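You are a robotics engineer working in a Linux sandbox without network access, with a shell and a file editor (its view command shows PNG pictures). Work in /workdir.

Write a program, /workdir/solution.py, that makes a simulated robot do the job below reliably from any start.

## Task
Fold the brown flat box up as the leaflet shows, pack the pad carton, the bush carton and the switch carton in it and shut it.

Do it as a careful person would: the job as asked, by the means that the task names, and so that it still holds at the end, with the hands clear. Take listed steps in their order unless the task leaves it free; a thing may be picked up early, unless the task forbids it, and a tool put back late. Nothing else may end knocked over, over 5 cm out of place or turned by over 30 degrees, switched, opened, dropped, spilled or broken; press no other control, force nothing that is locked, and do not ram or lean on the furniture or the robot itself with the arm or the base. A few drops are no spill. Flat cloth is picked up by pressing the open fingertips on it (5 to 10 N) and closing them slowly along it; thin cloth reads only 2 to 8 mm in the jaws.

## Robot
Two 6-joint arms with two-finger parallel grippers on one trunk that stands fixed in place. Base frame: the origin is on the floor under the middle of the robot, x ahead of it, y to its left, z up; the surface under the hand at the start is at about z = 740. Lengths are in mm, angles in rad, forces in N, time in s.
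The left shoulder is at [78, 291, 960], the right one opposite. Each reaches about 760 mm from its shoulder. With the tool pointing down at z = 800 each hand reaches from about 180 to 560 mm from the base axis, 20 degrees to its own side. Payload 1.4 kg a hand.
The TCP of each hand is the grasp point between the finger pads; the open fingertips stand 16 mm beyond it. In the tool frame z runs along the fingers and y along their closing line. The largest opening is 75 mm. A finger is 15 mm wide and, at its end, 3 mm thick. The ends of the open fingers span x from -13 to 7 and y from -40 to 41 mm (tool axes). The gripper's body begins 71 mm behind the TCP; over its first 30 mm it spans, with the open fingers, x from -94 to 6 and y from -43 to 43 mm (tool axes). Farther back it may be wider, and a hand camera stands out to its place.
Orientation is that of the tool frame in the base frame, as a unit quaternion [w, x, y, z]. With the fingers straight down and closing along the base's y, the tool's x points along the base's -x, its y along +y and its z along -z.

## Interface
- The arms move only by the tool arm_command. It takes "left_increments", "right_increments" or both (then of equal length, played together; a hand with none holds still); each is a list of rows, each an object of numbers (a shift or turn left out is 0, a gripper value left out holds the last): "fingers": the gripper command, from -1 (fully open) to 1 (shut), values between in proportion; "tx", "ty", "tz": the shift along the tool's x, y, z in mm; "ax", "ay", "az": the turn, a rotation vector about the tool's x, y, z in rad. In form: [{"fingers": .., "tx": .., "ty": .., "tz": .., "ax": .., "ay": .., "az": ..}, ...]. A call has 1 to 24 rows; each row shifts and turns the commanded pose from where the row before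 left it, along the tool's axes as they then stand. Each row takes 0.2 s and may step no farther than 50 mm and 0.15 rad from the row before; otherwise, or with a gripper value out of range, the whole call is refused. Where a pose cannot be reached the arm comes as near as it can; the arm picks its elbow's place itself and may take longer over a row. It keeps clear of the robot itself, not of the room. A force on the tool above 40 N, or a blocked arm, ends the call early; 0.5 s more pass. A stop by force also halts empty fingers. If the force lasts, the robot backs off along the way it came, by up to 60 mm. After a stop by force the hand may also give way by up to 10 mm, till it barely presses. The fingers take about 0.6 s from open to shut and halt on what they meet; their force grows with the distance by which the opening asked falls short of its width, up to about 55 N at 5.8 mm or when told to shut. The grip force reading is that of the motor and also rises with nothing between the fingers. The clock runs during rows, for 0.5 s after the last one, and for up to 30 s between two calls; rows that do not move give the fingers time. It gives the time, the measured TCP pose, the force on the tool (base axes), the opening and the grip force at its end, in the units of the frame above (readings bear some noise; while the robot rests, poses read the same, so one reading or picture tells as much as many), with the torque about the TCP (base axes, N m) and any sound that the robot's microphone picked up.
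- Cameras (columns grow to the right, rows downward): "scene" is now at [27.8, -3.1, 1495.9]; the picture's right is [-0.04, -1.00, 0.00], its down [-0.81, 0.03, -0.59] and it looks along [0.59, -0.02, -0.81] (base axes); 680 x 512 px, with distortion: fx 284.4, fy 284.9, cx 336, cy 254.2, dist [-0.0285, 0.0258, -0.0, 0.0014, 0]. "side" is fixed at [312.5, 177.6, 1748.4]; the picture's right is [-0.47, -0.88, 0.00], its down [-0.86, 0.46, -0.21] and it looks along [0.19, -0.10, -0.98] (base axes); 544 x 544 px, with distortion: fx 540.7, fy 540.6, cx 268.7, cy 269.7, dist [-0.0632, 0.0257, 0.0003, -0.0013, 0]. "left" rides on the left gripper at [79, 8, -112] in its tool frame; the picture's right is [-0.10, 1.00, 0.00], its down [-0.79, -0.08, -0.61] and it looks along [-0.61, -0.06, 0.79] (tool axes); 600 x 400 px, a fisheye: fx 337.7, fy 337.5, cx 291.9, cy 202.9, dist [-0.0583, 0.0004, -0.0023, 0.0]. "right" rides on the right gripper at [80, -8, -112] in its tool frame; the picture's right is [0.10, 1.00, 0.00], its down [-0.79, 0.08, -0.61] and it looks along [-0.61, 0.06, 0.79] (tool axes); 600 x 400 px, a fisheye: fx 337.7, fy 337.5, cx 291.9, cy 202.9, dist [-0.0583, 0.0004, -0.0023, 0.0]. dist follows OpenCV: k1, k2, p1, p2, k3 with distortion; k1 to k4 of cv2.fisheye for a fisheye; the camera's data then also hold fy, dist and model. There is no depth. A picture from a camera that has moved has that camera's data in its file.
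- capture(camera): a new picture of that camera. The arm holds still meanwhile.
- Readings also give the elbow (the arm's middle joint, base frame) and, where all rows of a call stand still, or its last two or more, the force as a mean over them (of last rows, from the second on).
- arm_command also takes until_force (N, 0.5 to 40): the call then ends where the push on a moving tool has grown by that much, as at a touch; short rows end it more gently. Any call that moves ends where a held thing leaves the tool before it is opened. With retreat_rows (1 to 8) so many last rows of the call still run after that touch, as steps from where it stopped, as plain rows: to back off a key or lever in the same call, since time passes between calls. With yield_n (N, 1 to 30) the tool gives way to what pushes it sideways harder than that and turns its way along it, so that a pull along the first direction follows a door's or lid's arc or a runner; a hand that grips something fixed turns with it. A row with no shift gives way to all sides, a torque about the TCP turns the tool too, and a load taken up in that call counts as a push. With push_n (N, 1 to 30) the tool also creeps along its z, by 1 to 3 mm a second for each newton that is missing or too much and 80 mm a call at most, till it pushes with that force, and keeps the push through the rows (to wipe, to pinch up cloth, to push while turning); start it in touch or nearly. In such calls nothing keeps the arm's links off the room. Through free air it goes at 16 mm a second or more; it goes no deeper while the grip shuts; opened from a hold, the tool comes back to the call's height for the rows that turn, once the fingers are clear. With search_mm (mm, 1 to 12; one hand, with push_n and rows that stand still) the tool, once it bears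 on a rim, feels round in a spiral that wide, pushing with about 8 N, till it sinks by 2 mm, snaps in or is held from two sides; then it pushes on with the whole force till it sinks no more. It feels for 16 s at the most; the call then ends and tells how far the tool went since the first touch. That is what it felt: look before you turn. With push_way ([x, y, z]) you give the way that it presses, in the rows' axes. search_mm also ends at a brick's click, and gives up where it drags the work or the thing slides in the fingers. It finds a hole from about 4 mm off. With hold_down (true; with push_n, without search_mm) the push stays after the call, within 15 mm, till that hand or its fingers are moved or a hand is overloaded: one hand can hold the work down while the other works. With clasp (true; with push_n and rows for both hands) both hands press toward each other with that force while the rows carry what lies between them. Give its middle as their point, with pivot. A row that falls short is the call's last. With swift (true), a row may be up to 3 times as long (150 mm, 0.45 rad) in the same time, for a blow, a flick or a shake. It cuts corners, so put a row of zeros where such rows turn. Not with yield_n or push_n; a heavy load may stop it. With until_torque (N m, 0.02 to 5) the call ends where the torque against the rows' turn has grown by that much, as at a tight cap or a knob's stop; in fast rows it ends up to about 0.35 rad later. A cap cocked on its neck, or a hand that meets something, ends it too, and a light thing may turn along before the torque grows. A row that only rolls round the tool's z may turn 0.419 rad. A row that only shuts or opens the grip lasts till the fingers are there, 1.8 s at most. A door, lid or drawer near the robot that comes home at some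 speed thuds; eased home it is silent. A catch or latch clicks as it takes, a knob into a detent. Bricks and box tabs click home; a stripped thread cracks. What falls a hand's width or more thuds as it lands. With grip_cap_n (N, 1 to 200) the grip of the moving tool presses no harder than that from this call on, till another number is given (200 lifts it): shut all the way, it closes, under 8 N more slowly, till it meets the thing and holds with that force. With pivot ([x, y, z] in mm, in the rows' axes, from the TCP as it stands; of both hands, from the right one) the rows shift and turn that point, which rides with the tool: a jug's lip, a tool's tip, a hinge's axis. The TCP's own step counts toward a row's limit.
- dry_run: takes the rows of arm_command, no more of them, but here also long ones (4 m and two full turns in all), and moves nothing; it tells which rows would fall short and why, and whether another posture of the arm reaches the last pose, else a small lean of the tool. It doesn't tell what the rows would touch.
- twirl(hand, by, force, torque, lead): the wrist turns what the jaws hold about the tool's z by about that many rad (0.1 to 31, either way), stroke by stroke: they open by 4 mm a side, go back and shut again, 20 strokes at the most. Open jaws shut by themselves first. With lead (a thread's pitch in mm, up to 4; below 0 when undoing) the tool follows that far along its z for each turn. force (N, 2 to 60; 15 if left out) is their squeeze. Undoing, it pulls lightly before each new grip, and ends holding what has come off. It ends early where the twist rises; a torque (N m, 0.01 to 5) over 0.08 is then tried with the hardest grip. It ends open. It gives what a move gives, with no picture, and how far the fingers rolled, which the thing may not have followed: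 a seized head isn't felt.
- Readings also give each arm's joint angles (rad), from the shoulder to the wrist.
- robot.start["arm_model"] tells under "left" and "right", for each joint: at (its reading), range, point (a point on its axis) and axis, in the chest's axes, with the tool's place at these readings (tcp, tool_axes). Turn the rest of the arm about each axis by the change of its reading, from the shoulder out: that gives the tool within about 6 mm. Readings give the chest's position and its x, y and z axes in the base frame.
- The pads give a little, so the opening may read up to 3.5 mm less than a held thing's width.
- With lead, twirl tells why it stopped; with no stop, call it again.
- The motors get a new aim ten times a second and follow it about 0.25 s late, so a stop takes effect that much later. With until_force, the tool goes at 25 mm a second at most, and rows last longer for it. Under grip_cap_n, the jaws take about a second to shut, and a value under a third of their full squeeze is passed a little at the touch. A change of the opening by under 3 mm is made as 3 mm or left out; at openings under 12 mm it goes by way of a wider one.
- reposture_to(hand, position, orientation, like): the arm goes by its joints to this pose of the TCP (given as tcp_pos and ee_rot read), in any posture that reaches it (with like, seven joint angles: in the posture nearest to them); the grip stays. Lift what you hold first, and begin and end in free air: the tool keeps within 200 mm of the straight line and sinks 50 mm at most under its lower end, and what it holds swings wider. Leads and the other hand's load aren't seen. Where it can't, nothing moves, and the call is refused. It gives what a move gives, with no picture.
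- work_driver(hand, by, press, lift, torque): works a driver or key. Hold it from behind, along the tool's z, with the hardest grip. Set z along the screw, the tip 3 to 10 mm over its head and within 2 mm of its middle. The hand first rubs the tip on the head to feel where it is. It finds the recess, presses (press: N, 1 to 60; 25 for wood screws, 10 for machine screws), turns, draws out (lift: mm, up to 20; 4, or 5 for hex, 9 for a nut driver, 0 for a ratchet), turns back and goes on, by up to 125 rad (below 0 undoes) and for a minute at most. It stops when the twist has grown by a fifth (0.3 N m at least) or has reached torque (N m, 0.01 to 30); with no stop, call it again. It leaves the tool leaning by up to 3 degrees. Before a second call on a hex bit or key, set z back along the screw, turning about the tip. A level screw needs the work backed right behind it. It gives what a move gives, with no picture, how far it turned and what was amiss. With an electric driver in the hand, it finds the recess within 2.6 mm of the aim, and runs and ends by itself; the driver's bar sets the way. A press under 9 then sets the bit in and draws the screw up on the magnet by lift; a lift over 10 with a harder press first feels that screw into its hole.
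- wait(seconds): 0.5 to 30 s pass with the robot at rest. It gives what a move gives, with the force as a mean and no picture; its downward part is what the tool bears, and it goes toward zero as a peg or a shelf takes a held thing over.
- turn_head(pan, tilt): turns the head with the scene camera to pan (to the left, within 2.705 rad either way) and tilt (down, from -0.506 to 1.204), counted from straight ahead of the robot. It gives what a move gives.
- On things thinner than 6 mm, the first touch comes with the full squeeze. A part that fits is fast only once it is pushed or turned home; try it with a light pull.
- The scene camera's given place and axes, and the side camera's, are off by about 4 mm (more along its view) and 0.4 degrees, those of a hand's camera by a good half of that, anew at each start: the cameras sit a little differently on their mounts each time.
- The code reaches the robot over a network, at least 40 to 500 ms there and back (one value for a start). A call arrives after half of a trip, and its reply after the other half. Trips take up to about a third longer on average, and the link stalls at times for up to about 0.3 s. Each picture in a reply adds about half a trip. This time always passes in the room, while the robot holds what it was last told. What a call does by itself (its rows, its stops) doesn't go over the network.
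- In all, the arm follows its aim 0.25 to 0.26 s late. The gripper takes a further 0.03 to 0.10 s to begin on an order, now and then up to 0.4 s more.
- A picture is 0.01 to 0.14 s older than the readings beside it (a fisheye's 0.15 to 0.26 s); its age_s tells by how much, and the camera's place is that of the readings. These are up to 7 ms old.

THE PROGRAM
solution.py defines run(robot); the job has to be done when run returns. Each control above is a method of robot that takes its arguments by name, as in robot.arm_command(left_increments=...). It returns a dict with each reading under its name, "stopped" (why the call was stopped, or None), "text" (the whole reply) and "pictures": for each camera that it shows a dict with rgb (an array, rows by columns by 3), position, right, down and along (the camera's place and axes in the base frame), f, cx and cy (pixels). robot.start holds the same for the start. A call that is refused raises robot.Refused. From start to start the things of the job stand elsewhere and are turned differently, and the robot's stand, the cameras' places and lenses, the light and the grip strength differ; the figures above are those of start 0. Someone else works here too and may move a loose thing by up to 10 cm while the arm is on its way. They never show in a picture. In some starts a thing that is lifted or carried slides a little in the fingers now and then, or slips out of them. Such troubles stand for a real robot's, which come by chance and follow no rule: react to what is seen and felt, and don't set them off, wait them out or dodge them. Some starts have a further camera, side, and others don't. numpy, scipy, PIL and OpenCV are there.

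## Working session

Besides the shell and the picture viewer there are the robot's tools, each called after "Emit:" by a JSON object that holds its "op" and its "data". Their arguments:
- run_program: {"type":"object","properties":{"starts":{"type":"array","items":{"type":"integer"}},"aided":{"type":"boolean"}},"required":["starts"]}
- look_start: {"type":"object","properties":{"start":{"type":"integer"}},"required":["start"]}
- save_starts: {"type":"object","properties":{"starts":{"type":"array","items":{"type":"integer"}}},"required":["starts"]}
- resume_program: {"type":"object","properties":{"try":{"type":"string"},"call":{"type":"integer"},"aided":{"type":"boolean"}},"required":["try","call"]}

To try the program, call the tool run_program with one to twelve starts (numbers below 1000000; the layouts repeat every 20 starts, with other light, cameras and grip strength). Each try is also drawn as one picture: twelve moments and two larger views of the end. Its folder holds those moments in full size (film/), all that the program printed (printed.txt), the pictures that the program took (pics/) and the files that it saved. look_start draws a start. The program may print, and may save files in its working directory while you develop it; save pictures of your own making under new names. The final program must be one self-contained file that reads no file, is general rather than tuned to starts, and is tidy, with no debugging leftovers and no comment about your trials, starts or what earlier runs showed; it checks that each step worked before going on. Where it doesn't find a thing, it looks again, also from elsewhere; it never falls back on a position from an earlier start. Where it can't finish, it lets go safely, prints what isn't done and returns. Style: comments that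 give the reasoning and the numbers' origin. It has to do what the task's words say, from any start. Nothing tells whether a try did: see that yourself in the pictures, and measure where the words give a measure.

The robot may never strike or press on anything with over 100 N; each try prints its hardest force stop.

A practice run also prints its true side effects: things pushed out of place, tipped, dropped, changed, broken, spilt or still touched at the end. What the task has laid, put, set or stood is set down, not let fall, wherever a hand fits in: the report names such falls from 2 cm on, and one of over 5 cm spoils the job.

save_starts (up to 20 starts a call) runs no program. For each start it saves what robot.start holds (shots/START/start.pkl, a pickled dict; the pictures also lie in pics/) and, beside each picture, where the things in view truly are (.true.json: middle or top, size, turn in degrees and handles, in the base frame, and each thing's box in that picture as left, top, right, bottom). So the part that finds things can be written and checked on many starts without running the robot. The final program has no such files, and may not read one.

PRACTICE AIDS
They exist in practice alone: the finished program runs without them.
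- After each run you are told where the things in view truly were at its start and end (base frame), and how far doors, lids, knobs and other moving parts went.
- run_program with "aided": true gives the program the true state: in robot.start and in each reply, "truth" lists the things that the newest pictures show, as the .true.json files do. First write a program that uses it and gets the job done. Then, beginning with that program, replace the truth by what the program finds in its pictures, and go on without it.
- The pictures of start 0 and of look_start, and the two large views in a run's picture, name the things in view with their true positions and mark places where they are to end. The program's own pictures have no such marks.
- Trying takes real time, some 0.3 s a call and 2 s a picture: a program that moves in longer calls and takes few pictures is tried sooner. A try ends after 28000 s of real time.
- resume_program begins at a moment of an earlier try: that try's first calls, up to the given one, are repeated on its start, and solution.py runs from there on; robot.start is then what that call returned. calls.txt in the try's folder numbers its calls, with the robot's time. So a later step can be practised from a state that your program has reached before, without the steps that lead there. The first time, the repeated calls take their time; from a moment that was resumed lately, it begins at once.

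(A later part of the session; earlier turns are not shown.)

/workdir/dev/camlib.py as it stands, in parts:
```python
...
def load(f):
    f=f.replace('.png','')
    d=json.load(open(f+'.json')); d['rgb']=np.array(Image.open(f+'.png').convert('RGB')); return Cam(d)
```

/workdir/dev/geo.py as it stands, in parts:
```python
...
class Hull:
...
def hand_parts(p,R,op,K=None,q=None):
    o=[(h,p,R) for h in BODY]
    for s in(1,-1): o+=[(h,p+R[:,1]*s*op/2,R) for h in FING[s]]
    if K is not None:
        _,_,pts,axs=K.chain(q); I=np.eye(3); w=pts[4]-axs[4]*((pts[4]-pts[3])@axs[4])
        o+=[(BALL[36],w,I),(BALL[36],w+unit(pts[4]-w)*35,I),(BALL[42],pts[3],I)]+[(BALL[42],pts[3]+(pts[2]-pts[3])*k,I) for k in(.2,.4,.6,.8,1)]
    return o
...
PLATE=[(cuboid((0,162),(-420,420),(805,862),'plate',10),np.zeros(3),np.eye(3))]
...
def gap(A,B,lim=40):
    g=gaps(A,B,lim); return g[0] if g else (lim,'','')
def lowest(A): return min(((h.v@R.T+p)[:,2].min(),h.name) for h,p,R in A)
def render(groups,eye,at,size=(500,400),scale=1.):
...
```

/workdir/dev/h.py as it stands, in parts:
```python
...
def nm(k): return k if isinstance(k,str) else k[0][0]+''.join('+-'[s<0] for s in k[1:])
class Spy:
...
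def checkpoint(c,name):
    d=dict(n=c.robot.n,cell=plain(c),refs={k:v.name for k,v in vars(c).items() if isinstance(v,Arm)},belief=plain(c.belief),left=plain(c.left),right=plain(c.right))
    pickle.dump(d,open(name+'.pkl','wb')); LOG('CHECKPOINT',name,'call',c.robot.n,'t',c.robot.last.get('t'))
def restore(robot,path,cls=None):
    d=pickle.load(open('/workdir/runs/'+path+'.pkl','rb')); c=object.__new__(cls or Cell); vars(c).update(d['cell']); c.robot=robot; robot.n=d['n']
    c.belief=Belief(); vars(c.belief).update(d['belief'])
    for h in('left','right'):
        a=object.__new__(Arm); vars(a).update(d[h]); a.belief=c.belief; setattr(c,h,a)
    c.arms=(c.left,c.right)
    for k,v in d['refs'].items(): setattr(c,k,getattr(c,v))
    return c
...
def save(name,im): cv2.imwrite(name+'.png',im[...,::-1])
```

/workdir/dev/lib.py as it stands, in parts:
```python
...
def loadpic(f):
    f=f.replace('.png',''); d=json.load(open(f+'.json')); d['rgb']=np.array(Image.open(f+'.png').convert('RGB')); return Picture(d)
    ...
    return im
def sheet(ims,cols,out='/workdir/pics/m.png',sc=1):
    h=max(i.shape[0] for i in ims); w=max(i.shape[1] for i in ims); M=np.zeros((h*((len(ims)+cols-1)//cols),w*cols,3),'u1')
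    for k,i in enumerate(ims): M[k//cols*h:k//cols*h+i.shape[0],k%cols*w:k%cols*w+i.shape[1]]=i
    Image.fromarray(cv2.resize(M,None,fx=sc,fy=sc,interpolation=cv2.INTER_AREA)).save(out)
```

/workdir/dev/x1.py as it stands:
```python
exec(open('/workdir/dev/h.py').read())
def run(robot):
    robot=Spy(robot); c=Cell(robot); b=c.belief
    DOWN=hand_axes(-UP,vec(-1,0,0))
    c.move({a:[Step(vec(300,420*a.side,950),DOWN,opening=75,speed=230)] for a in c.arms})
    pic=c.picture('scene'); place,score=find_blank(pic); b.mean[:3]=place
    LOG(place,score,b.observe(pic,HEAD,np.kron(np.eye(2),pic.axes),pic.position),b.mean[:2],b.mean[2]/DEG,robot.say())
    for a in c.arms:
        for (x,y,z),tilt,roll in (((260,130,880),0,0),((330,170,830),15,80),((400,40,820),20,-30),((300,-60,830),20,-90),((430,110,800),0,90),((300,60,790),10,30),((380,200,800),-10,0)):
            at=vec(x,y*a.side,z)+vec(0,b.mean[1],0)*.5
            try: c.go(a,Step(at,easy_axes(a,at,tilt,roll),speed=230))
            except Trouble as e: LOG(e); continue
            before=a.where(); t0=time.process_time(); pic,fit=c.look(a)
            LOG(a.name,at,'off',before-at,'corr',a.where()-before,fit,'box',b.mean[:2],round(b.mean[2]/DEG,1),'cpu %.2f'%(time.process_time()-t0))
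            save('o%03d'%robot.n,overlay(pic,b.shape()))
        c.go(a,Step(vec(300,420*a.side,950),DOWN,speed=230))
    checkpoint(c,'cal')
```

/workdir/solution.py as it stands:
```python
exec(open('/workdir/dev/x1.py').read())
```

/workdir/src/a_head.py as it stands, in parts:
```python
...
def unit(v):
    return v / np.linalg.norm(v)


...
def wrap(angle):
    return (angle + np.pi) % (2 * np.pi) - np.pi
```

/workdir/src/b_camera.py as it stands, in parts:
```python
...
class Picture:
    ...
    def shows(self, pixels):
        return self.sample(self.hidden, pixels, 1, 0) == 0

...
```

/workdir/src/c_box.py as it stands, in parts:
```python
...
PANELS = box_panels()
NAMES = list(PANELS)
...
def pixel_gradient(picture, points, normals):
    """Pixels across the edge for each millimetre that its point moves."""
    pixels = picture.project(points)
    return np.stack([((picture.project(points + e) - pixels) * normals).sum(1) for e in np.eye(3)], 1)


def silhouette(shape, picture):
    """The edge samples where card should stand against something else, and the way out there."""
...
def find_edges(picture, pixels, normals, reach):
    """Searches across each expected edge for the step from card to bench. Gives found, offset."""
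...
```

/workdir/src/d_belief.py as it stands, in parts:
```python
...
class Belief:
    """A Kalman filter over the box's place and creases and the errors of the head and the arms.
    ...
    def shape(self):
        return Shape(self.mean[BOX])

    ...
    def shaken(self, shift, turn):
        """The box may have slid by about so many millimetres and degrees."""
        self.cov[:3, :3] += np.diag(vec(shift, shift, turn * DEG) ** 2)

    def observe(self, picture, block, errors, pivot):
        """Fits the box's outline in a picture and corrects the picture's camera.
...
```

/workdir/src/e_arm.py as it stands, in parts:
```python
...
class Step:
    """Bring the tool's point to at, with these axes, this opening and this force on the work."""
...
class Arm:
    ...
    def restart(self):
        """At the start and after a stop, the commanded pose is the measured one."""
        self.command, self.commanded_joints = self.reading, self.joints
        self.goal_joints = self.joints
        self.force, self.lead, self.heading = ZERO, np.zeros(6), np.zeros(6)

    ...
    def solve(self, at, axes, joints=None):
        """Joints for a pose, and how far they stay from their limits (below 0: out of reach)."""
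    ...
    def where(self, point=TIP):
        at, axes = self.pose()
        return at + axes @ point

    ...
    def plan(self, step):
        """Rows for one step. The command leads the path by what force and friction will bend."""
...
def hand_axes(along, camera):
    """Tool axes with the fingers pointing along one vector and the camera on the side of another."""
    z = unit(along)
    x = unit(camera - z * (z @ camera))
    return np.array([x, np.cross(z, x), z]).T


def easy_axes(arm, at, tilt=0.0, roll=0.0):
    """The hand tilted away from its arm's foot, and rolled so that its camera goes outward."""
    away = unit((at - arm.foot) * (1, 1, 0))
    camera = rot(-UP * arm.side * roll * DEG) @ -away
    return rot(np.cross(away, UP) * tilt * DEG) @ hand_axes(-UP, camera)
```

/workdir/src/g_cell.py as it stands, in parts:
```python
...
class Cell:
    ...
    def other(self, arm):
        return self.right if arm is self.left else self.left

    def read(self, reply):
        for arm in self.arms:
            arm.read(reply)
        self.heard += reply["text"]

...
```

Emit:
{"op": "run_program", "data": {"starts": [13], "aided": true}}

```text
start 13: the program ran to its end; ended at 56 s after 34 calls; force stops 0; side effects: none; picture: runs/023_start13/film.png
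truly, at the start (base frame, mm): brown flat box middle [374.0, 34.0, 741.0], turned 172.0 degrees; pad carton middle [377.0, 341.0, 748.0], turned -11.0 degrees; brown flat box inside top [374.0, 32.0, 743.0], turned 172.0 degrees; bush carton middle [601.0, -307.0, 750.0], turned 54.0 degrees; switch carton middle [410.0, -372.0, 751.0], turned -56.0 degrees; brown flat box lid flap middle [335.0, -240.0, 741.0], turned to 0.0 degrees (shut 90.0, open 0.0); brown flat box lid middle [348.0, -153.0, 741.0], turned to -0.0 degrees (shut 90.0, open 0.0); brown flat box right side middle [248.0, 52.0, 741.0], turned to 0.0 degrees (shut 90.0, open 0.0); brown flat box right lid wing middle [232.0, -140.0, 741.0], turned to 0.0 degrees (shut 90.0, open 0.0); brown flat box right front ear middle [262.0, 148.0, 741.0], turned to -0.0 degrees (shut 90.0, open 0.0); brown flat box left lid wing middle [462.0, -173.0, 741.0], turned to 0.0 degrees (shut 90.0, open 0.0); brown flat box right back ear middle [235.0, -44.0, 741.0], turned to 0.0 degrees (shut 90.0, open 0.0); brown flat box back wall middle [360.0, -62.0, 741.0], turned to -0.0 degrees (shut 90.0, open 0.0); brown flat box front wall middle [388.0, 130.0, 741.0], turned to -0.0 degrees (shut 90.0, open 0.0); brown flat box wall top middle [392.0, 159.0, 741.0], turned to -0.0 degrees (shut 90.0, open 0.0); brown flat box inner wall middle [396.0, 187.0, 741.0], turned to -0.0 degrees (shut 90.0, open 0.0)
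truly, at the end (base frame, mm): brown flat box middle [374.0, 34.0, 741.0], turned 172.0 degrees; pad carton middle [377.0, 341.0, 748.0], turned -11.0 degrees; brown flat box inside top [374.0, 32.0, 743.0], turned 172.0 degrees; bush carton middle [601.0, -307.0, 750.0], turned 54.0 degrees; switch carton middle [410.0, -372.0, 751.0], turned -56.0 degrees; brown flat box lid flap middle [335.0, -240.0, 741.0], turned to 0.0 degrees (shut 90.0, open 0.0); brown flat box inner wall middle [396.0, 187.0, 741.0], turned to -0.0 degrees (shut 90.0, open 0.0); brown flat box lid middle [348.0, -153.0, 741.0], turned to -0.0 degrees (shut 90.0, open 0.0); brown flat box right front ear middle [262.0, 148.0, 741.0], turned to -0.0 degrees (shut 90.0, open 0.0); brown flat box wall top middle [392.0, 159.0, 741.0], turned to -0.0 degrees (shut 90.0, open 0.0); brown flat box right lid wing middle [232.0, -140.0, 741.0], turned to 0.0 degrees (shut 90.0, open 0.0); brown flat box left lid wing middle [462.0, -173.0, 741.0], turned to 0.0 degrees (shut 90.0, open 0.0); brown flat box front wall middle [388.0, 130.0, 741.0], turned to -0.0 degrees (shut 90.0, open 0.0); brown flat box back wall middle [360.0, -62.0, 741.0], turned to -0.0 degrees (shut 90.0, open 0.0); brown flat box left front ear middle [513.0, 113.0, 741.0], turned to -0.0 degrees (shut 90.0, open 0.0); brown flat box right side middle [248.0, 52.0, 741.0], turned to 0.0 degrees (shut 90.0, open 0.0)
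truly, parts that move: brown flat box lid flap turns from 90 (shut) to 0 (open) degrees: 0 at the start, 0 to 0 on the way, 0 at the end; brown flat box lid turns from 90 (shut) to 0 (open) degrees: -0 at the start, -0 to -0 on the way, -0 at the end; brown flat box right side turns from 90 (shut) to 0 (open) degrees: 0 at the start, 0 to 0 on the way, 0 at the end; brown flat box right lid wing turns from 90 (shut) to 0 (open) degrees: 0 at the start, 0 to 0 on the way, 0 at the end; brown flat box right front ear turns from 90 (shut) to 0 (open) degrees: -0 at the start, -0 to -0 on the way, -0 at the end; brown flat box left lid wing turns from 90 (shut) to 0 (open) degrees: 0 at the start, 0 to 0 on the way, 0 at the end; brown flat box right back ear turns from 90 (shut) to 0 (open) degrees: 0 at the start, 0 to 0 on the way, 0 at the end; brown flat box back wall turns from 90 (shut) to 0 (open) degrees: -0 at the start, -0 to -0 on the way, -0 at the end
```

```bash
cd /workdir; cat runs/023_start13/log.txt; cat > dev/sh.py <<'E'
import sys,glob,numpy as np,cv2
from PIL import Image
cols,sc=int(sys.argv[1]),float(sys.argv[2]); ims=[np.array(Image.open(f).convert('RGB')) for f in sys.argv[3:]]
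h=max(i.shape[0] for i in ims); w=max(i.shape[1] for i in ims); M=np.zeros((h*((len(ims)+cols-1)//cols),w*cols,3),'u1')
for k,i in enumerate(ims):
    i=i.copy(); cv2.putText(i,sys.argv[3+k].split('/')[-1][:-4],(4,22),0,.8,(255,255,0),2); M[k//cols*h:k//cols*h+i.shape[0],k%cols*w:k%cols*w+i.shape[1]]=i
Image.fromarray(cv2.resize(M,None,fx=sc,fy=sc,interpolation=cv2.INTER_AREA)).save('/workdir/pics/m.png')
E
python3 dev/sh.py 4 .6 runs/023_start13/o*.png
```

```text
[368.  36.   3.] 0.9518796992481203 (259, 382) [368.3  36.3] 171.91823559448042 #2 box [374, 34, 741] 172.0 t0 
left [260.  148.1 880. ] off [-0.3 -1.  -1. ] corr [-4.6  8.2 -1.2] (169, 259) box [368.2  35.5] 171.9 cpu 0.12
left [330.  187.8 830. ] off [ 0.1  1.5 -0.3] corr [-2.2 -4.6 -0.4] (130, 189) box [366.9  36.4] 172.0 cpu 0.11
left [400.   58.2 820. ] off [ 0.5 -0.6  1.1] corr [ 1.4  3.1 -8.5] (113, 171) box [367.4  36. ] 172.0 cpu 0.16
left [300. -42. 830.] off [-0.1  2.7 -3.9] corr [-0.9 -1.3 -0.7] (145, 198) box [367.6  36.1] 172.0 cpu 0.17
left [430.  128.1 800. ] off [-1.1  1.1 -4.2] corr [ 0.7 -1.2 -0.9] (88, 142) box [368.5  35.5] 172.0 cpu 0.17
left [300.   77.7 790. ] off [-1.5  0.4 -2.3] corr [-0.5 -1.3 -0.3] (95, 144) box [368.5  35.1] 172.0 cpu 0.15
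left [380.  217.5 800. ] off [0.1 0.9 0.7] corr [ 1.7 -1.   0.8] (87, 175) box [368.4  34.7] 172.0 cpu 0.11
right [ 260.  -112.7  880. ] off [-2.1  1.  -0.5] corr [-6.6  8.5  3.7] (114, 228) box [370.8  34.3] 172.2 cpu 0.17
right [ 330.  -152.8  830. ] off [1.4 1.7 0.1] corr [-3.4 -1.   2. ] (111, 188) box [370.7  34.4] 172.2 cpu 0.13
right [400.  -22.8 820. ] off [0.7 2.8 1.5] corr [-1.5  2.6 -6.8] (79, 176) box [371.4  35.5] 172.2 cpu 0.14
right [300.   77.8 830. ] off [ 0.4 -0.5 -3.4] corr [0.1 1.4 1.6] (103, 200) box [372.   35.9] 172.3 cpu 0.28
right [430. -92. 800.] off [ 0.3 -0.  -4. ] corr [ 0.8  0.2 -0.2] (94, 183) box [372.3  36.2] 172.3 cpu 0.15
right [300.  -41.9 790. ] off [ 0.1 -0.5 -2.3] corr [-0.5 -0.6 -0.1] (64, 158) box [372.2  36. ] 172.3 cpu 0.15
right [ 380. -182.  800.] off [ 0.1 -1.5  0.9] corr [ 2.6 -0.2  0.2] (114, 211) box [372.3  36.8] 172.3 cpu 0.11
CHECKPOINT cal call 34 t 56.4
```

View /workdir/pics/m.png

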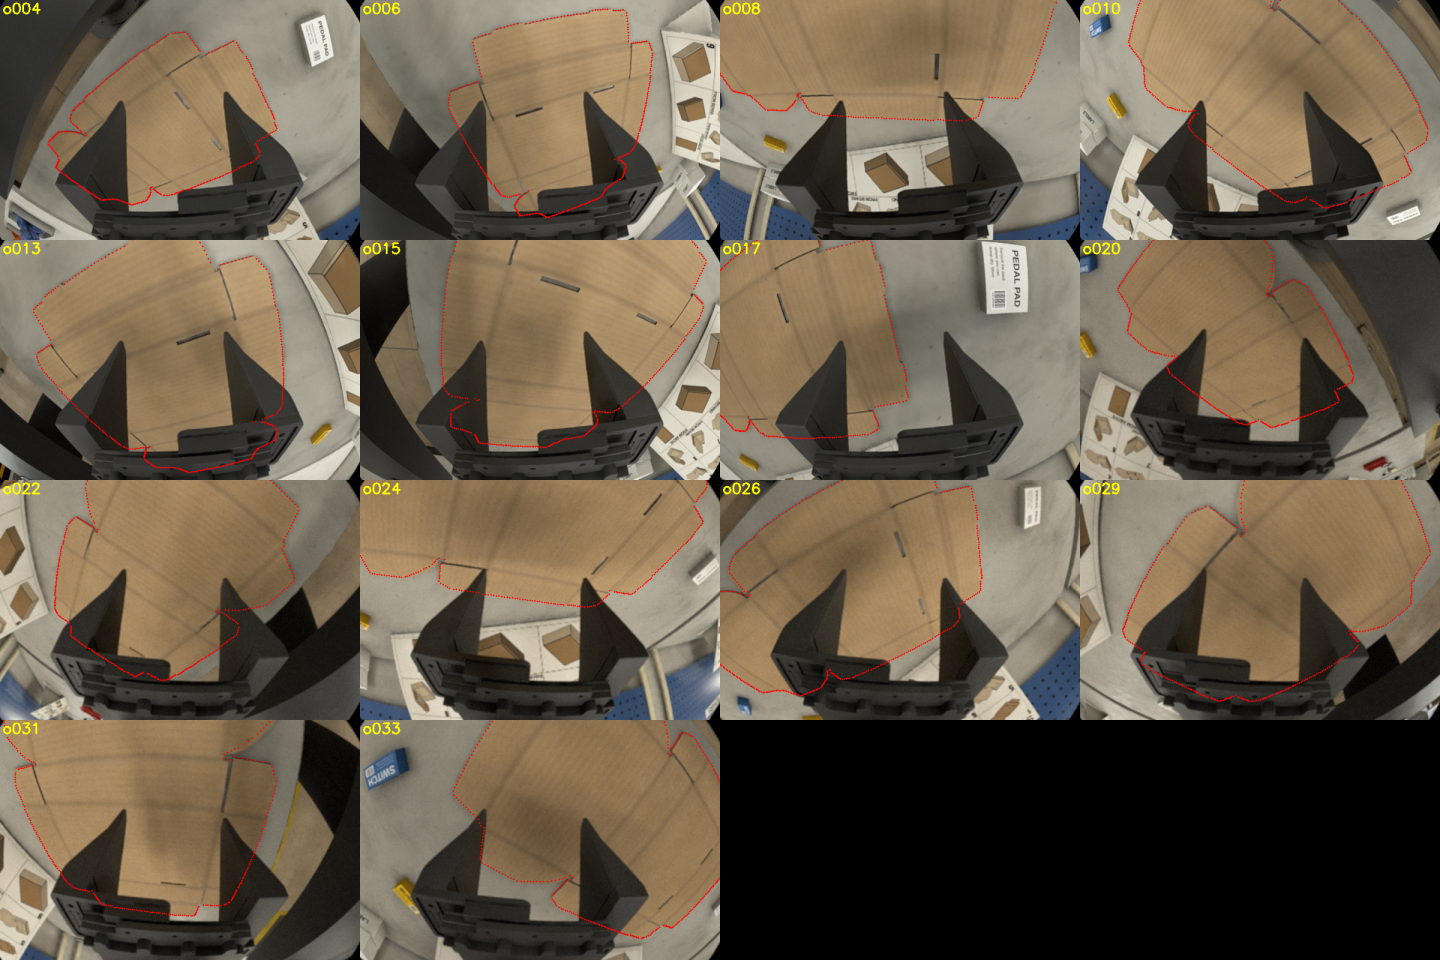

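```bash
cd /workdir; cat > /tmp/res.py <<'E'
exec(open('/workdir/dev/lib.py').read())
acc={}
for run,box in (('023_start13',(374,34,172)),('004_start4',(295.1,-14.3,182.2)),('004_start24',(295.1,-14.3,182.2))):
  for f in sorted(glob.glob(f'runs/{run}/pics/*[lr][ei][fg]*t.png')):
    pic=loadpic(f); b=Belief(); b.mean[:3]=box[0],box[1],box[2]*DEG; b.cov[:3,:3]*=1e-4
    b.cov[HEAD,HEAD]=np.diag(vec(15,15,15,.06,.06,.06)**2)
    fit=b.observe(pic,HEAD,np.eye(6),pic.position.copy())
    if fit[0]<60: continue
    sh=b.shape(); pts,pan,px,n=silhouette(sh,pic); ok,off=find_edges(pic,px,n,np.full(len(px),6.))
    g=np.linalg.norm(pixel_gradient(pic,pts,n)[:,:2],axis=1); seen=pic.shows(px)&pic.shows(px+3*n)
    for p,k,o,gg,f_,s_ in zip((pts-sh.origin)@sh.axes,pan,off,g,ok,seen):
        if s_ and gg>.8: acc.setdefault((NAMES[k] if isinstance(NAMES[k],str) else NAMES[k][0],int(round(abs(p[0]))),int(round(p[1]))),[]).append(o/gg if f_ else np.nan)
out={}
for k in sorted(acc): 
    v=np.array(acc[k]); 
    if len(v)>4: out.setdefault(k[0],[]).append('%d,%d:%.1f'%(k[1],k[2],np.nanmedian(v))+('' if np.isnan(v).mean()<.4 else '?'))
for k,v in out.items(): print(k,' '.join(v[::2] if k!='wing' else v))
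E
python3 /tmp/res.py 2>&1 | grep -v Warn
```

```text
back 97,122:1.5?
ear 103,124:-1.4 104,124:-0.8 106,127:-0.2 107,127:0.0 110,127:0.1 114,127:0.0 118,127:0.0 122,127:0.0 126,127:0.0 129,127:0.0 133,127:0.0 137,127:-0.0 142,124:0.2 143,121:0.1 145,118:-0.2 147,115:-0.5? 149,112:-0.6 150,-102:0.1 150,-94:0.1 150,-87:0.1 150,-79:-0.1 150,-71:-0.0 150,75:-0.1 150,83:0.0 150,90:-0.0 150,98:-0.0 150,106:-0.1 151,-102:0.0 151,-94:0.0 151,-87:-0.0 151,-79:-0.1 151,-71:-0.2? 151,75:-0.1 151,83:-0.0 151,90:-0.0 151,98:0.0 151,106:-0.0
flap 2,298:0.0 10,298:0.1 18,298:0.0 26,298:0.0 34,298:0.0 41,298:0.1 49,298:-0.0? 57,298:-0.0 65,298:0.0 73,298:0.1 81,295:0.1 83,288:0.2 85,280:0.1 87,273:0.1 89,266:0.0 91,258:-0.1
inner 0,-178:-0.1 4,-178:-0.2 8,-178:-0.1? 12,-178:-0.1? 16,-178:-0.1 20,-178:-0.1 24,-178:-0.1 28,-178:-0.1 32,-178:-0.1 36,-178:-0.1 45,-180:0.2 52,-180:0.3 60,-180:0.2 67,-180:0.2 76,-177:-0.1 80,-177:-0.1 84,-177:0.1 88,-177:0.0 92,-177:-0.1 96,-170:0.3 96,-162:0.2 97,-154:0.1 97,-145:0.0 98,-137:-0.0
lid 94,255:0.5 97,126:1.1 97,249:0.9?
side 152,-65:-0.2 152,-57:-0.0 152,-49:-0.1 152,-41:0.0 152,-33:-0.0 152,-26:0.0 152,-18:0.0 152,-10:0.1 152,-2:-0.0 152,6:-0.0 152,14:-0.0 152,22:-0.0 152,30:-0.0 152,37:0.0 152,45:-0.0 152,53:-0.0 152,61:-0.1
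wing 100,132:1.7 100,247:0.6 103,134:2.9 104,246:0.6 105,135:3.4 107,244:0.5 108,137:3.4 111,243:0.5? 113,141:3.6? 115,242:0.2 116,144:3.6? 116,145:3.5? 119,148:3.3? 119,240:0.0 122,239:0.0? 123,152:3.1 125,156:3.1? 126,238:0.1? 127,159:3.0 129,162:2.7? 130,237:-0.2 132,166:2.3 133,235:-0.5 134,169:1.8 136,172:1.3 137,234:-0.7 138,176:0.7 140,181:-0.1 140,185:-0.1 140,189:-0.1 140,193:-0.1 140,197:-0.1 140,201:-0.1 140,205:-0.1 140,206:-0.1 140,210:-0.1 140,214:-0.1 140,218:-0.1 140,222:-0.1 140,226:-0.1 140,230:-0.2
```

```bash
cd /workdir; sed -i 's/wing = np.array(.*/wing = np.array([(97, 129), (107, 132), (116, 139), (126, 151), (140, 177), (140, 232), (97, 249)])/' src/c_box.py
cat > dev/o.py <<'E'
# offline: runs skills with an ideal robot and reports clearances
import os; os.makedirs('/tmp/o',exist_ok=True); os.chdir('/tmp/o')
exec(open('/workdir/dev/h.py').read())
V=vec; rv=rot; D2R=DEG
exec(open('/workdir/dev/geo.py').read())
from PIL import Image
import builtins
def LOG(*a): builtins.print(*a)
class KK:
    def __init__(s,a): s.a=a
    def chain(s,q):
        p,R,pts,J=s.a.chain(q); return p,R,pts,J[3:].T
def parts(a,q,op): p,R=a.chain(q)[:2]; return hand_parts(p,R,op,KK(a),q)
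HULLS={n:Hull([(x,y,z) for x,y in PANELS[n][3] for z in(-1.5,1.5)],nm(n)) for n in NAMES}
def boxp(sh): return [(HULLS[n],t,R) for n,(t,R) in sh.frames.items()]
class FakeRobot:
    n=0; last={}
    def say(s): return ''
    def angles(s): return {}
class Off:
    verbose=True; frames=[]; leaf=560
    def move(s,paths,**o):
        worst={}
        def note(k,g):
            if k not in worst or g[0]<worst[k][0]: worst[k]=g
        for steps in zip(*paths.values()):
            for a,st in zip(paths,steps):
                try: a.plan(st)
                except Trouble as e: LOG('   UNREACHABLE',e); raise
                if st.opening is not None: a.opening=st.opening
                a.joints=a.goal_joints; a.reading=a.chain(a.joints)[:2]
                q=a.commanded_joints; note('lim',(round(min((q-a.limits[:,0]).min(),(a.limits[:,1]-q).min()),2),a.name[0]))
                note('lead',(-round(np.linalg.norm(a.command[0]-a.reading[0])),a.name[0]))
            P={a:parts(a,a.goal_joints,a.opening) for a in s.arms}; Q={a:parts(a,a.commanded_joints,a.opening) for a in s.arms}
            note('hands',gap(P[s.left],P[s.right],60)); note('cmd',gap(Q[s.left],Q[s.right],60))
            for a in paths:
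                note('plate',min(gap(Q[a],PLATE),gap(P[a],PLATE))); z=lowest([h for h in P[a] if h[0].name[:3]!='tip']); note('table',(round(z[0]-740),z[1]))
                note('box',gap([h for h in P[a] if h[0].name[:3]!='tip'],boxp(s.belief.shape()),30))
                note('xmax',(-round(max(((h.v@R.T+p)@vec(1,0,-.25)).max()+185 for h,p,R in P[a])),))
        Off.frames.append([(P[s.left],(90,90,200)),(P[s.right],(90,170,90)),(boxp(s.belief.shape()),(200,160,110)),(PLATE,(80,80,80))])
        if s.verbose: LOG('  ',len(Off.frames)-1,sys._getframe(1).f_code.co_name if sys._getframe(1).f_code.co_name!='go' else sys._getframe(2).f_code.co_name,' '.join(k+':'+','.join(str(x) for x in v if x!='') for k,v in worst.items() if not (k in('hands','cmd') and v[0]>=60 or k=='plate' and v[0]>=40 or k=='box' and v[0]>=30 or k=='table' and v[0]>20 or k=='lim' and v[0]>.3 or k=='lead' and v[0]>-40 or k=='xmax' and v[0]>-520)))
    def look(s,arm=None,**k): return None,(100,100)
    def pause(s,*a,**k): pass
def offline(box,cls=None,mirror=False):
    cls=cls or Cell; r=FakeRobot(); r.start=pickle.load(open('/workdir/shots/13/start.pkl','rb'))
    c=type('O',(Off,cls),{})(r); c.belief.mean[:3]=box[0],box[1],box[2]*DEG
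    for a in c.arms:
        a.joints=a.solve(vec(300,420*a.side,935),hand_axes(-UP,vec(-1,0,0)))[0]; a.reading=a.chain(a.joints)[:2]; a.restart()
    return c
def show(ids,eyes=((0,0,1),(0.01,1,.1)),at=(370,30,790),scale=.9):
    ims=[[render(Off.frames[i],vec(*at)+1000*vec(*e),vec(*at),(440,400),scale) for i in ids] for e in eyes]
    Image.fromarray(np.vstack([np.hstack(r) for r in ims])).save('/workdir/pics/m.png')
E
cat > dev/s1.py <<'E'
DOWN=hand_axes(-UP,vec(-1,0,0))
def W(c,x,y,z=0):
    sh=c.belief.shape(); return sh.origin+sh.axes@vec(x,y,z)
def hold(c,a,at,axes,force=16):
    c.go(a,Step(at+UP*120,axes,opening=0,speed=230),Step(at+UP*12,axes))
    c.go(a,Step(at,axes,speed=30),Step(at,axes,force=-UP*force,speed=60))
    return at,axes
def side_try(c,a,hold_at,sx,y,lean,pitch,cam,H,D,opening=50,stepwise=False,angles=(10,20,30,40)):
    h=c.other(a); sh=c.belief.shape(); out=sh.axes[:,0]*sx; hinge=W(c,101.5*sx,y,1.5); R=50.9
    along=-UP*np.cos(lean*DEG)-out*np.sin(lean*DEG); axes=hand_axes(along,vec(0,cam,0)-out*(out@vec(0,cam,0)))@rot(vec(0,pitch*DEG,0))
    pt=vec(-4*np.sign(pitch),np.sign(axes[:,1]@out)*opening/2,15)
    P=lambda r,t:hinge+r*(out*np.cos(t*DEG)+UP*np.sin(t*DEG))
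    e=P(R,0)-UP*1.5
    c.go(a,Step(e+out*10+UP*90,axes,pt,opening,speed=230),Step(e+out*10+UP*12,axes,pt))
    c.look(a)
    def both(*sts):
        c.move({a:sts,h:[Step(*hold_at,force=-UP*16-.4*(s.force*vec(1,1,0)),speed=200) for s in sts]})
        LOG('  tip',(a.where(pt)-hinge)@np.array([out,np.cross(UP,out),UP]).T,'want',(sts[-1].at-hinge)@np.array([out,np.cross(UP,out),UP]).T,'F',a.felt@np.array([out,np.cross(UP,out),UP]).T,c.robot.say())
    both(Step(e+out*8,axes,pt,force=-UP*3,speed=30))
    both(Step(e,axes,pt,force=-UP*D-out*(H+D*.5),speed=20))
    sts=[]
    for t in angles:
        T=.33*DEG*min(t,.365*t+10.8)/.051; radial=out*np.cos(t*DEG)+UP*np.sin(t*DEG); tang=-out*np.sin(t*DEG)+UP*np.cos(t*DEG)
        sts.append(Step(P(R,t)-UP*1.5,axes,pt,force=-radial*H*(1-t/100)+tang*T,speed=200))
    if stepwise:
        for s in sts: both(s)
    else: both(*sts)
    return axes,pt,P,out,both
E
cat > dev/x2.py <<'E'
if 'Off' not in globals(): exec(open('/workdir/dev/h.py').read())
exec(open('/workdir/dev/s1.py').read())
def body(c):
    L,R=c.arms
    at=W(c,-55,15,3); ha=hold(c,R,at,easy_axes(R,at,15,-60)); LOG('hold',R.where()-at,R.felt)
    axes,pt,P,out,both=side_try(c,L,ha,1,-35,15,0,1,10,4,stepwise=True)
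    for x in (25,10,-5): both(Step(P(0,0)+out*x+UP*32,axes,pt,force=-out*6,speed=80))
    for t in (115,135,150):
        both(Step(P(38,t)+1.5*(out*np.sin(t*DEG)-UP*np.cos(t*DEG)),axes,pt,force=(-out*np.sin(t*DEG)+UP*np.cos(t*DEG))*.33*DEG*(.365*t+10.8)/.038,speed=80))
    both(Step(P(38,150)+UP*10+out*10,axes,pt,force=ZERO,speed=80),Step(P(40,90)+out*15,axes,pt,force=ZERO,speed=80),Step(P(90,90)+out*15,axes,pt,force=ZERO))
    c.look(L)
def run(robot):
    c=restore(Spy(robot),'023_start13/cal'); body(c)
E
python3 -c "
exec(open('/workdir/dev/o.py').read()); exec(open('/workdir/dev/x2.py').read())
c=offline((374,34,172)); body(c); show([3,8,14])" | grep -v tip; echo "exec(open('/workdir/dev/x2.py').read())" > solution.py
```

```text
   0 hold 
   1 hold lead:-93,r box:25.6,mid-,base
hold [-0. -0. -0.] [-1.2 -0.5  0.6]
   2 side_try hands:37.9,tail+,cam cmd:16.7,tail+,cam plate:-3.4,tail-,plate
   3 both lead:-93,r hands:37.5,tail+,cam cmd:16.0,tail+,cam plate:-1.6,body,plate box:23.2,mid-,s+
   4 both lead:-119,r hands:29.8,tail+,cam cmd:-8.7,tail-,cam plate:8.9,tail-,plate box:23.2,mid-,s+
   5 both lead:-112,r hands:27.9,tail+,cam cmd:7.3,mid-,cam plate:9.6,tail-,plate box:25.6,mid-,base
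   6 both lead:-110,r hands:24.6,tail+,cam cmd:10.1,mid-,cam plate:11.9,tail-,plate box:25.6,mid-,base
   7 both lead:-108,r hands:20.5,tail+,cam cmd:13.4,mid-,cam plate:13.9,body,plate box:25.6,mid-,base
   8 both lead:-106,r hands:15.3,tail+,cam cmd:14.5,tail-,cam plate:19.4,body,plate box:25.6,mid-,base
   9 both lead:-105,r hands:3.9,tail+,cam cmd:6.3,tail-,cam plate:24.3,tail-,plate box:25.6,mid-,base
   10 both lead:-105,r hands:-7.5,tail+,cam cmd:2.3,tail-,cam plate:34.7,tail-,plate box:25.6,mid-,base
   11 both lead:-105,r hands:-17.9,tail+,cam cmd:3.2,tail-,cam box:25.6,mid-,base
   12 both lead:-108,r hands:-15.0,body,cam cmd:3.8,tail-,cam box:25.6,mid-,base
   13 both lead:-106,r hands:-16.4,tail+,cam cmd:-6.9,tail-,cam box:25.6,mid-,base
   14 both lead:-103,r hands:-14.0,tail+,cam cmd:-17.6,tail-,cam box:25.6,mid-,base
   15 both lead:-93,r hands:-16.0,mid+,cam cmd:5.1,tail-,cam plate:31.1,tail-,plate box:25.6,mid-,base
```

View /workdir/pics/m.png

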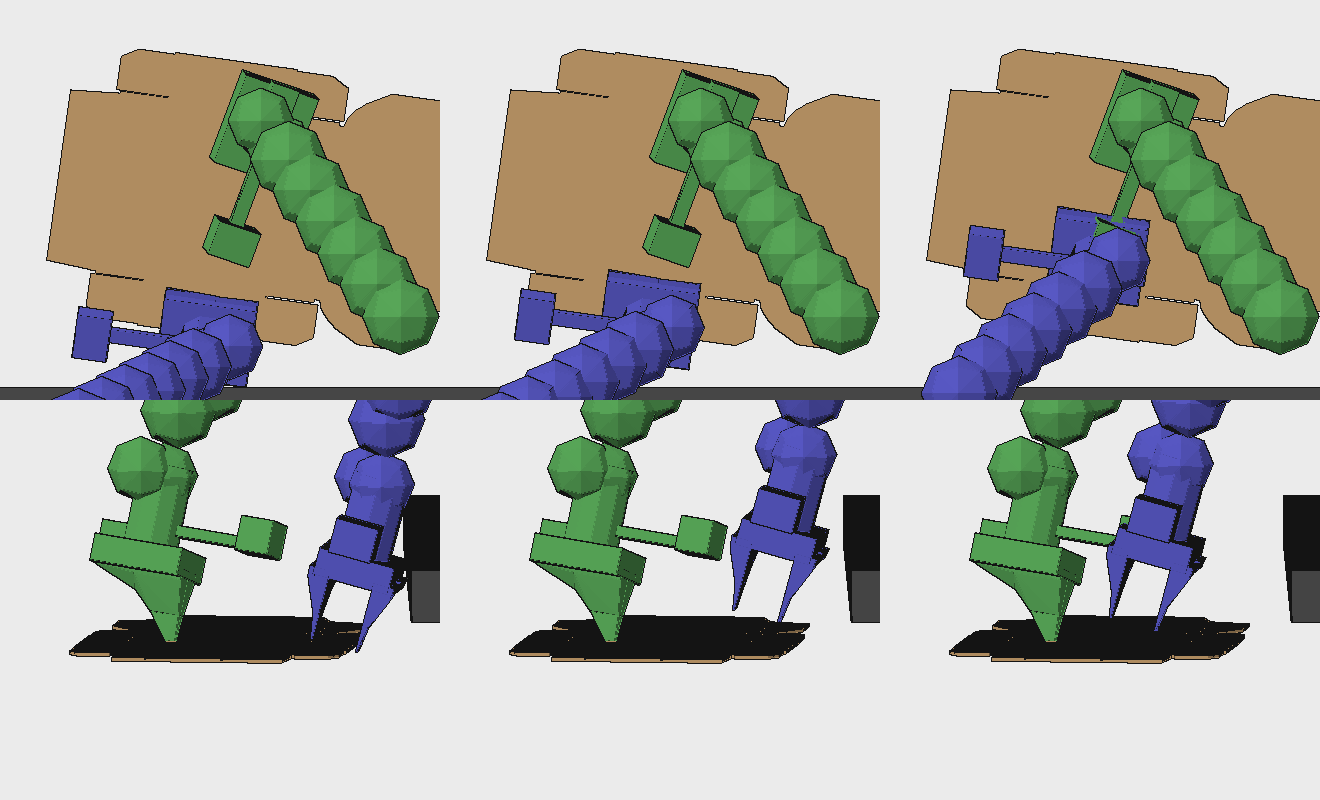

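```bash
cd /workdir; cat >> dev/s1.py <<'E'
def press_axes(a,at,roll=0):
    r=np.linalg.norm((at-a.foot)[:2]); return easy_axes(a,at,np.clip((r-430)/4.3,0,30),roll)
def drag(c,goal,spots,force=9):
    start=c.belief.mean[:3].copy(); change=goal-start; change[2]=wrap(change[2])
    def at(a,s): p=start+change*s; return vec(p[0],p[1],TABLE+CARD)+rot(UP*p[2])@vec(*spots[a],0)
    st=lambda a,s,h=0,**k:Step(at(a,s)+UP*h,press_axes(a,at(a,s),30),**k)
    c.move({a:[st(a,0,120,opening=0,speed=230),st(a,0,12)] for a in spots})
    n=int(max(np.linalg.norm(at(a,1)-at(a,0)) for a in spots)/12)+1
    P={}
    for a in spots:
        P[a]=[st(a,0,speed=30),st(a,0,force=-UP*force,speed=60)]
        for i in range(1,n+1): P[a].append(st(a,i/n,force=force*(.4*unit(at(a,i/n)-at(a,(i-1)/n))-UP),speed=70))
        P[a]+=[st(a,1,force=-UP*force),st(a,1,0,speed=60),st(a,1,15,speed=60),st(a,1,130)]
    c.move(P); c.belief.mean[:3]=start+change; c.belief.shaken(10,3)
def park(c,*arms): c.move({a:[Step(vec(300,420*a.side,950),DOWN,speed=230)] for a in arms or c.arms})
E
python3 - <<'E'
s=open('/workdir/dev/x2.py').read()
s=s.replace("    at=W(c,-55,15,3); ha=hold(c,R,at,easy_axes(R,at,15,-60))","""    drag(c,vec(400,30,np.pi),{L:(0,-95),R:(0,150)}); LOG(c.robot.say())
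    c.look(L); c.look(R); park(c); c.look(); LOG(c.belief.mean[:2],c.belief.mean[2]/DEG)
    if 'Off' not in globals(): checkpoint(c,'placed')
    at=W(c,-45,15,3); ha=hold(c,R,at,easy_axes(R,at,15,50))""")
open('/workdir/dev/x2.py','w').write(s)
E
python3 -c "
exec(open('/workdir/dev/o.py').read()); exec(open('/workdir/dev/x2.py').read())
c=offline((374,34,172)); body(c)" | grep -v tip
```

```text
   0 drag hands:34.4,body,gear cmd:31.7,body,gear
   1 drag hands:29.2,body,body cmd:26.1,body,body box:29.0,mid+,base

   2 park lim:0.26,l
[400.  30.] 180.0
   3 hold 
   4 hold lead:-94,r box:25.5,mid+,base
hold [-0. -0. -0.] [-1.2 -0.5  0.6]
   5 side_try hands:28.5,arm,arm cmd:16.1,arm,arm plate:26.6,body,plate
   6 both lead:-94,r cmd:49.3,body,body plate:26.8,tail-,plate box:23.2,mid-,s+
   7 both lead:-124,r cmd:-9.1,mid+,motor plate:37.3,arm,plate box:23.2,mid-,s+
   8 both lead:-116,r cmd:4.4,mid+,arm plate:36.1,body,plate box:25.5,mid+,base
   9 both lead:-114,r hands:56.5,arm,arm cmd:3.8,arm,arm box:25.5,mid+,base
   10 both lead:-112,r hands:51.1,arm,arm cmd:1.1,arm,arm plate:36.2,tail-,plate box:25.5,mid+,base
   11 both lead:-110,r hands:42.9,arm,arm cmd:-2.7,arm,arm box:25.5,mid+,base
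   12 both lead:-109,r hands:32.9,arm,arm cmd:-14.9,arm,arm box:25.5,mid+,base
   13 both lead:-109,r hands:22.1,arm,arm cmd:-26.5,arm,arm box:25.5,mid+,base
   14 both lead:-109,r hands:8.2,arm,arm cmd:-29.2,arm,arm box:25.5,mid+,base
   15 both lead:-112,r hands:1.3,arm,arm cmd:-31.1,arm,arm box:25.5,mid+,base
   16 both lead:-110,r hands:3.4,arm,arm cmd:-28.6,mid+,arm box:25.5,mid+,base
   17 both lead:-106,r hands:-1.0,arm,arm cmd:-30.4,arm,arm box:25.5,mid+,base
   18 both lead:-94,r hands:-5.0,arm,arm cmd:-26.2,arm,arm box:25.5,mid+,base
```

```bash
cd /workdir; cat >> dev/o.py <<'E'
def balls(a,q,op):
    p,R,pts,J=a.chain(q); ax=J[3:].T
    B=[(x,y,-68,27) for x in(-75,-45,-14) for y in(-22,22)]+[(x,s*(op/2+10),z,r) for s in(1,-1) for x,z,r in((-3,-5,10),(-12,-28,18),(-8,-55,17),(-45,-50,17),(-82,-60,16))]+[(-44,0,z,34) for z in(-105,-140,-170)]+[(81,y,-116,26) for y in(-8,8)]+[(35,0,-107,14)]
    B=np.array(B,float); w=pts[4]-ax[4]*((pts[4]-pts[3])@ax[4])
    A=[(*w,36),(*(w+unit(pts[4]-w)*35),36)]+[(*(pts[3]+(pts[2]-pts[3])*k),42) for k in(0,.2,.4,.6,.8,1)]
    return np.vstack([np.c_[B[:,:3]@R.T+p,B[:,3]],A])
def bgap(A,B): return (np.linalg.norm(A[:,None,:3]-B[None,:,:3],axis=2)-A[:,None,3]-B[None,:,3]).min()
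def pgap(A): return (np.linalg.norm(np.maximum(np.c_[A[:,0]-162,np.maximum(A[:,2]-862,805-A[:,2])],0),axis=1)-A[:,3]).min()
def record(c,a,fn):
    # runs fn, gives the worker's true and commanded balls
    out=[]; plan=a.plan
    def spy(st):
        r=plan(st); op=a.opening if st.opening is None else st.opening; out.append((balls(a,a.goal_joints,op),balls(a,a.commanded_joints,op))); return r
    a.plan=spy; v=Off.verbose; Off.verbose=False
    try: fn()
    finally: del a.plan; Off.verbose=v
    return np.vstack([o[0] for o in out]),np.vstack([o[1] for o in out])
def best_hold(c,h,rec,spots,force=16,tilts=(0,5,10,15,20),rolls=range(-110,111,15),n=4):
    res=[]
    for x,y in spots:
        at=W(c,x,y,3); best=[]
        for t in tilts:
            for r in rolls:
                ax=easy_axes(h,at,t,r); q,m=h.solve(at-ax@TIP,ax)
                if m<.1: continue
                F=-UP*force; ql=q+h.chain(q)[3].T@(np.r_[F,np.cross(ax@TIP,F)]/1000)/STIFFNESS
                if min((ql-h.limits[:,0]).min(),(h.limits[:,1]-ql).min())<.05: continue
                A,B=balls(h,q,0),balls(h,ql,0); g=(bgap(A,rec[0]),bgap(B,rec[1]),pgap(B))
                best.append((round(min(g)),t,r,[round(v) for v in g]))
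        if best: res.append(((x,y),sorted(best)[::-1][:2]))
    for r in res: LOG(r)
E
cat > /tmp/t.py <<'E'
exec(open('/workdir/dev/o.py').read()); exec(open('/workdir/dev/s1.py').read())
c=offline((400,30,180)); L,R=c.arms
at=W(c,-45,15,3); ha=(at,easy_axes(R,at,15,50)); R.plan(Step(*ha))
def f():
    axes,pt,P,out,both=side_try(c,L,ha,1,-45,15,0,1,10,4)
    for x in (25,10,-5): both(Step(P(0,0)+out*x+UP*32,axes,pt,force=-out*6,speed=80))
    for t in (115,135,150):
        both(Step(P(38,t)+1.5*(out*np.sin(t*DEG)-UP*np.cos(t*DEG)),axes,pt,force=(-out*np.sin(t*DEG)+UP*np.cos(t*DEG))*.33*DEG*(.365*t+10.8)/.038,speed=80))
rec=record(c,L,f); best_hold(c,R,rec,[(x,y) for x in(-30,-60,-90) for y in(-10,20,50)])
E
python3 /tmp/t.py | grep -v tip
```

```text
((-30, -10), [(-16, 0, -95, [-6, -16, 169]), (-17, 0, -110, [3, -17, 183])])
((-30, 20), [(-15, 10, -5, [-9, -15, 136]), (-16, 5, -5, [-16, -16, 149])])
((-30, 50), [(6, 5, -5, [10, 6, 147]), (2, 0, -5, [5, 2, 161])])
((-60, -10), [(-8, 0, -110, [31, -8, 164]), (-16, 5, -110, [24, -16, 185])])
((-60, 20), [(-6, 15, -5, [-6, -1, 149]), (-9, 10, -5, [-9, -3, 163])])
((-60, 50), [(14, 10, -5, [14, 20, 160]), (12, 5, -5, [12, 16, 170])])
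((-90, -10), [(11, 0, -110, [33, 11, 121]), (-10, 5, -110, [48, -10, 165])])
((-90, 20), [(4, 20, 10, [23, 4, 173]), (3, 20, -5, [3, 13, 162])])
((-90, 50), [(23, 20, -5, [26, 23, 158]), (23, 15, 10, [43, 23, 183])])
```

```bash
cd /workdir; sed -i 's/at=W(c,-45,15,3); ha=hold(c,R,at,easy_axes(R,at,15,50))/at=W(c,-85,48,3); ha=hold(c,R,at,easy_axes(R,at,18,0))/; s/side_try(c,L,ha,1,-35,15,0,1,10,4/side_try(c,L,ha,1,-45,15,0,1,8,4/' dev/x2.py; python3 -c "
exec(open('/workdir/dev/o.py').read()); exec(open('/workdir/dev/x2.py').read())
c=offline((374,34,172)); body(c)" | grep -v tip | cut -c1-90
```

```text
   0 drag hands:34.4,body,gear cmd:31.7,body,gear
   1 drag hands:29.2,body,body cmd:26.1,body,body box:29.0,mid+,base

   2 park lim:0.26,l
[400.  30.] 180.0
   3 hold xmax:-539
   4 hold lead:-95,r box:20.3,mid+,base xmax:-542
hold [-0. -0. -0.] [-1.2 -0.5  0.6]
   5 side_try plate:26.6,body,plate
   6 both lead:-95,r plate:26.8,tail-,plate box:20.3,mid+,base xmax:-542
   7 both lead:-120,r cmd:34.9,tail+,cam plate:37.4,arm,plate box:20.3,mid+,base xmax:-542
   8 both lead:-113,r cmd:42.7,body,cam plate:36.1,body,plate box:20.3,mid+,base xmax:-542
   9 both lead:-112,r cmd:44.4,tail+,cam box:20.3,mid+,base xmax:-542
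   10 both lead:-110,r cmd:47.9,tail+,cam plate:36.2,tail-,plate box:20.3,mid+,base xmax:-
   11 both lead:-109,r hands:51.2,tail+,cam cmd:47.8,tail+,arm box:20.3,mid+,base xmax:-54
   12 both lead:-110,r hands:47.0,tail+,cam cmd:38.2,tail+,arm box:20.3,mid+,base xmax:-54
   13 both lead:-110,r hands:39.2,tail+,cam cmd:30.4,tail+,arm box:20.3,mid+,base xmax:-54
   14 both lead:-110,r hands:33.4,tail+,cam cmd:23.1,body,arm box:20.3,mid+,base xmax:-542
   15 both lead:-113,r hands:31.3,body,cam cmd:18.9,tail+,arm box:20.3,mid+,base xmax:-542
   16 both lead:-111,r hands:30.0,body,cam cmd:10.4,tail+,motor box:20.3,mid+,base xmax:-5
   17 both lead:-107,r hands:28.7,body,cam cmd:14.5,tail+,arm box:20.3,mid+,base xmax:-542
   18 both lead:-95,r hands:30.0,body,cam cmd:35.0,tail+,arm box:20.3,mid+,base xmax:-542
```

Emit:
{"op": "resume_program", "data": {"try": "023_start13", "call": 34, "aided": true}}

```text
start 13: the program ran to its end; ended at 92 s after 24 calls; force stops 0; side effects: kit box is still touched; picture: runs/024_start13/film.png
truly, at the start (base frame, mm): brown flat box middle [374.0, 34.0, 741.0], turned 172.0 degrees; pad carton middle [377.0, 341.0, 748.0], turned -11.0 degrees; brown flat box inside top [374.0, 32.0, 743.0], turned 172.0 degrees; bush carton middle [601.0, -307.0, 750.0], turned 54.0 degrees; switch carton middle [410.0, -372.0, 751.0], turned -56.0 degrees; brown flat box lid flap middle [335.0, -240.0, 741.0], turned to 0.0 degrees (shut 90.0, open 0.0); brown flat box lid middle [348.0, -153.0, 741.0], turned to -0.0 degrees (shut 90.0, open 0.0); brown flat box right side middle [248.0, 52.0, 741.0], turned to 0.0 degrees (shut 90.0, open 0.0); brown flat box right lid wing middle [232.0, -140.0, 741.0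], turned to 0.0 degrees (shut 90.0, open 0.0); brown flat box right front ear middle [262.0, 148.0, 741.0], turned to -0.0 degrees (shut 90.0, open 0.0); brown flat box left lid wing middle [462.0, -173.0, 741.0], turned to 0.0 degrees (shut 90.0, open 0.0); brown flat box right back ear middle [235.0, -44.0, 741.0], turned to 0.0 degrees (shut 90.0, open 0.0); brown flat box back wall middle [360.0, -62.0, 741.0], turned to -0.0 degrees (shut 90.0, open 0.0); brown flat box front wall middle [388.0, 130.0, 741.0], turned to -0.0 degrees (shut 90.0, open 0.0); brown flat box wall top middle [392.0, 159.0, 741.0], turned to -0.0 degrees (shut 90.0, open 0.0); brown flat box inner wall middle [396.0, 187.0, 741.0], turned to -0.0 degrees (shut 90.0, open 0.0)
truly, at the end (base frame, mm): brown flat box middle [398.0, 28.0, 741.0], turned 173.0 degrees; pad carton middle [377.0, 341.0, 748.0], turned -11.0 degrees; brown flat box inside top [398.0, 27.0, 743.0], turned 173.0 degrees; bush carton middle [601.0, -307.0, 750.0], turned 54.0 degrees; switch carton middle [410.0, -372.0, 751.0], turned -56.0 degrees; brown flat box left back ear middle [513.0, -83.0, 742.0], turned to 0.1 degrees (shut 90.0, open 0.0); brown flat box left side middle [525.0, 13.0, 742.0], turned to 0.2 degrees (shut 90.0, open 0.0); brown flat box back wall middle [387.0, -68.0, 742.0], turned to 0.2 degrees (shut 90.0, open 0.0); brown flat box right side middle [272.0, 44.0, 742.0], turned to -0.0 degrees (shut 90.0, open 0.0); brown flat box right front ear middle [284.0, 140.0, 742.0], turned to 0.1 degrees (shut 90.0, open 0.0); brown flat box left lid wing middle [491.0, -177.0, 742.0], turned to 0.2 degrees (shut 90.0, open 0.0); brown flat box left front ear middle [536.0, 110.0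, 742.0], turned to 0.1 degrees (shut 90.0, open 0.0); brown flat box front wall middle [410.0, 125.0, 742.0], turned to 0.1 degrees (shut 90.0, open 0.0); brown flat box lid middle [376.0, -160.0, 742.0], turned to -0.3 degrees (shut 90.0, open 0.0); brown flat box wall top middle [413.0, 154.0, 742.0], turned to 0.2 degrees (shut 90.0, open 0.0); brown flat box right back ear middle [261.0, -52.0, 742.0], turned to 0.1 degrees (shut 90.0, open 0.0)
truly, parts that move: brown flat box lid flap turns from 90 (shut) to 0 (open) degrees: 0 at the start, 0 to 0.5 on the way, 0.5 at the end; brown flat box lid turns from 90 (shut) to 0 (open) degrees: -0 at the start, -0.3 to -0 on the way, -0.3 at the end; brown flat box right side turns from 90 (shut) to 0 (open) degrees: 0 at the start, -0.1 to 5 on the way, -0 at the end; brown flat box right lid wing turns from 90 (shut) to 0 (open) degrees: 0 at the start, 0 to 0.2 on the way, 0.2 at the end; brown flat box right front ear turns from 90 (shut) to 0 (open) degrees: -0 at the start, -0 to 0.2 on the way, 0.1 at the end; brown flat box left lid wing turns from 90 (shut) to 0 (open) degrees: 0 at the start, 0 to 0.2 on the way, 0.2 at the end; brown flat box right back ear turns from 90 (shut) to 0 (open) degrees: 0 at the start, 0 to 0.1 on the way, 0.1 at the end; brown flat box back wall turns from 90 (shut) to 0 (open) degrees: -0 at the start, -0 to 0.3 on the way, 0.2 at the end
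```

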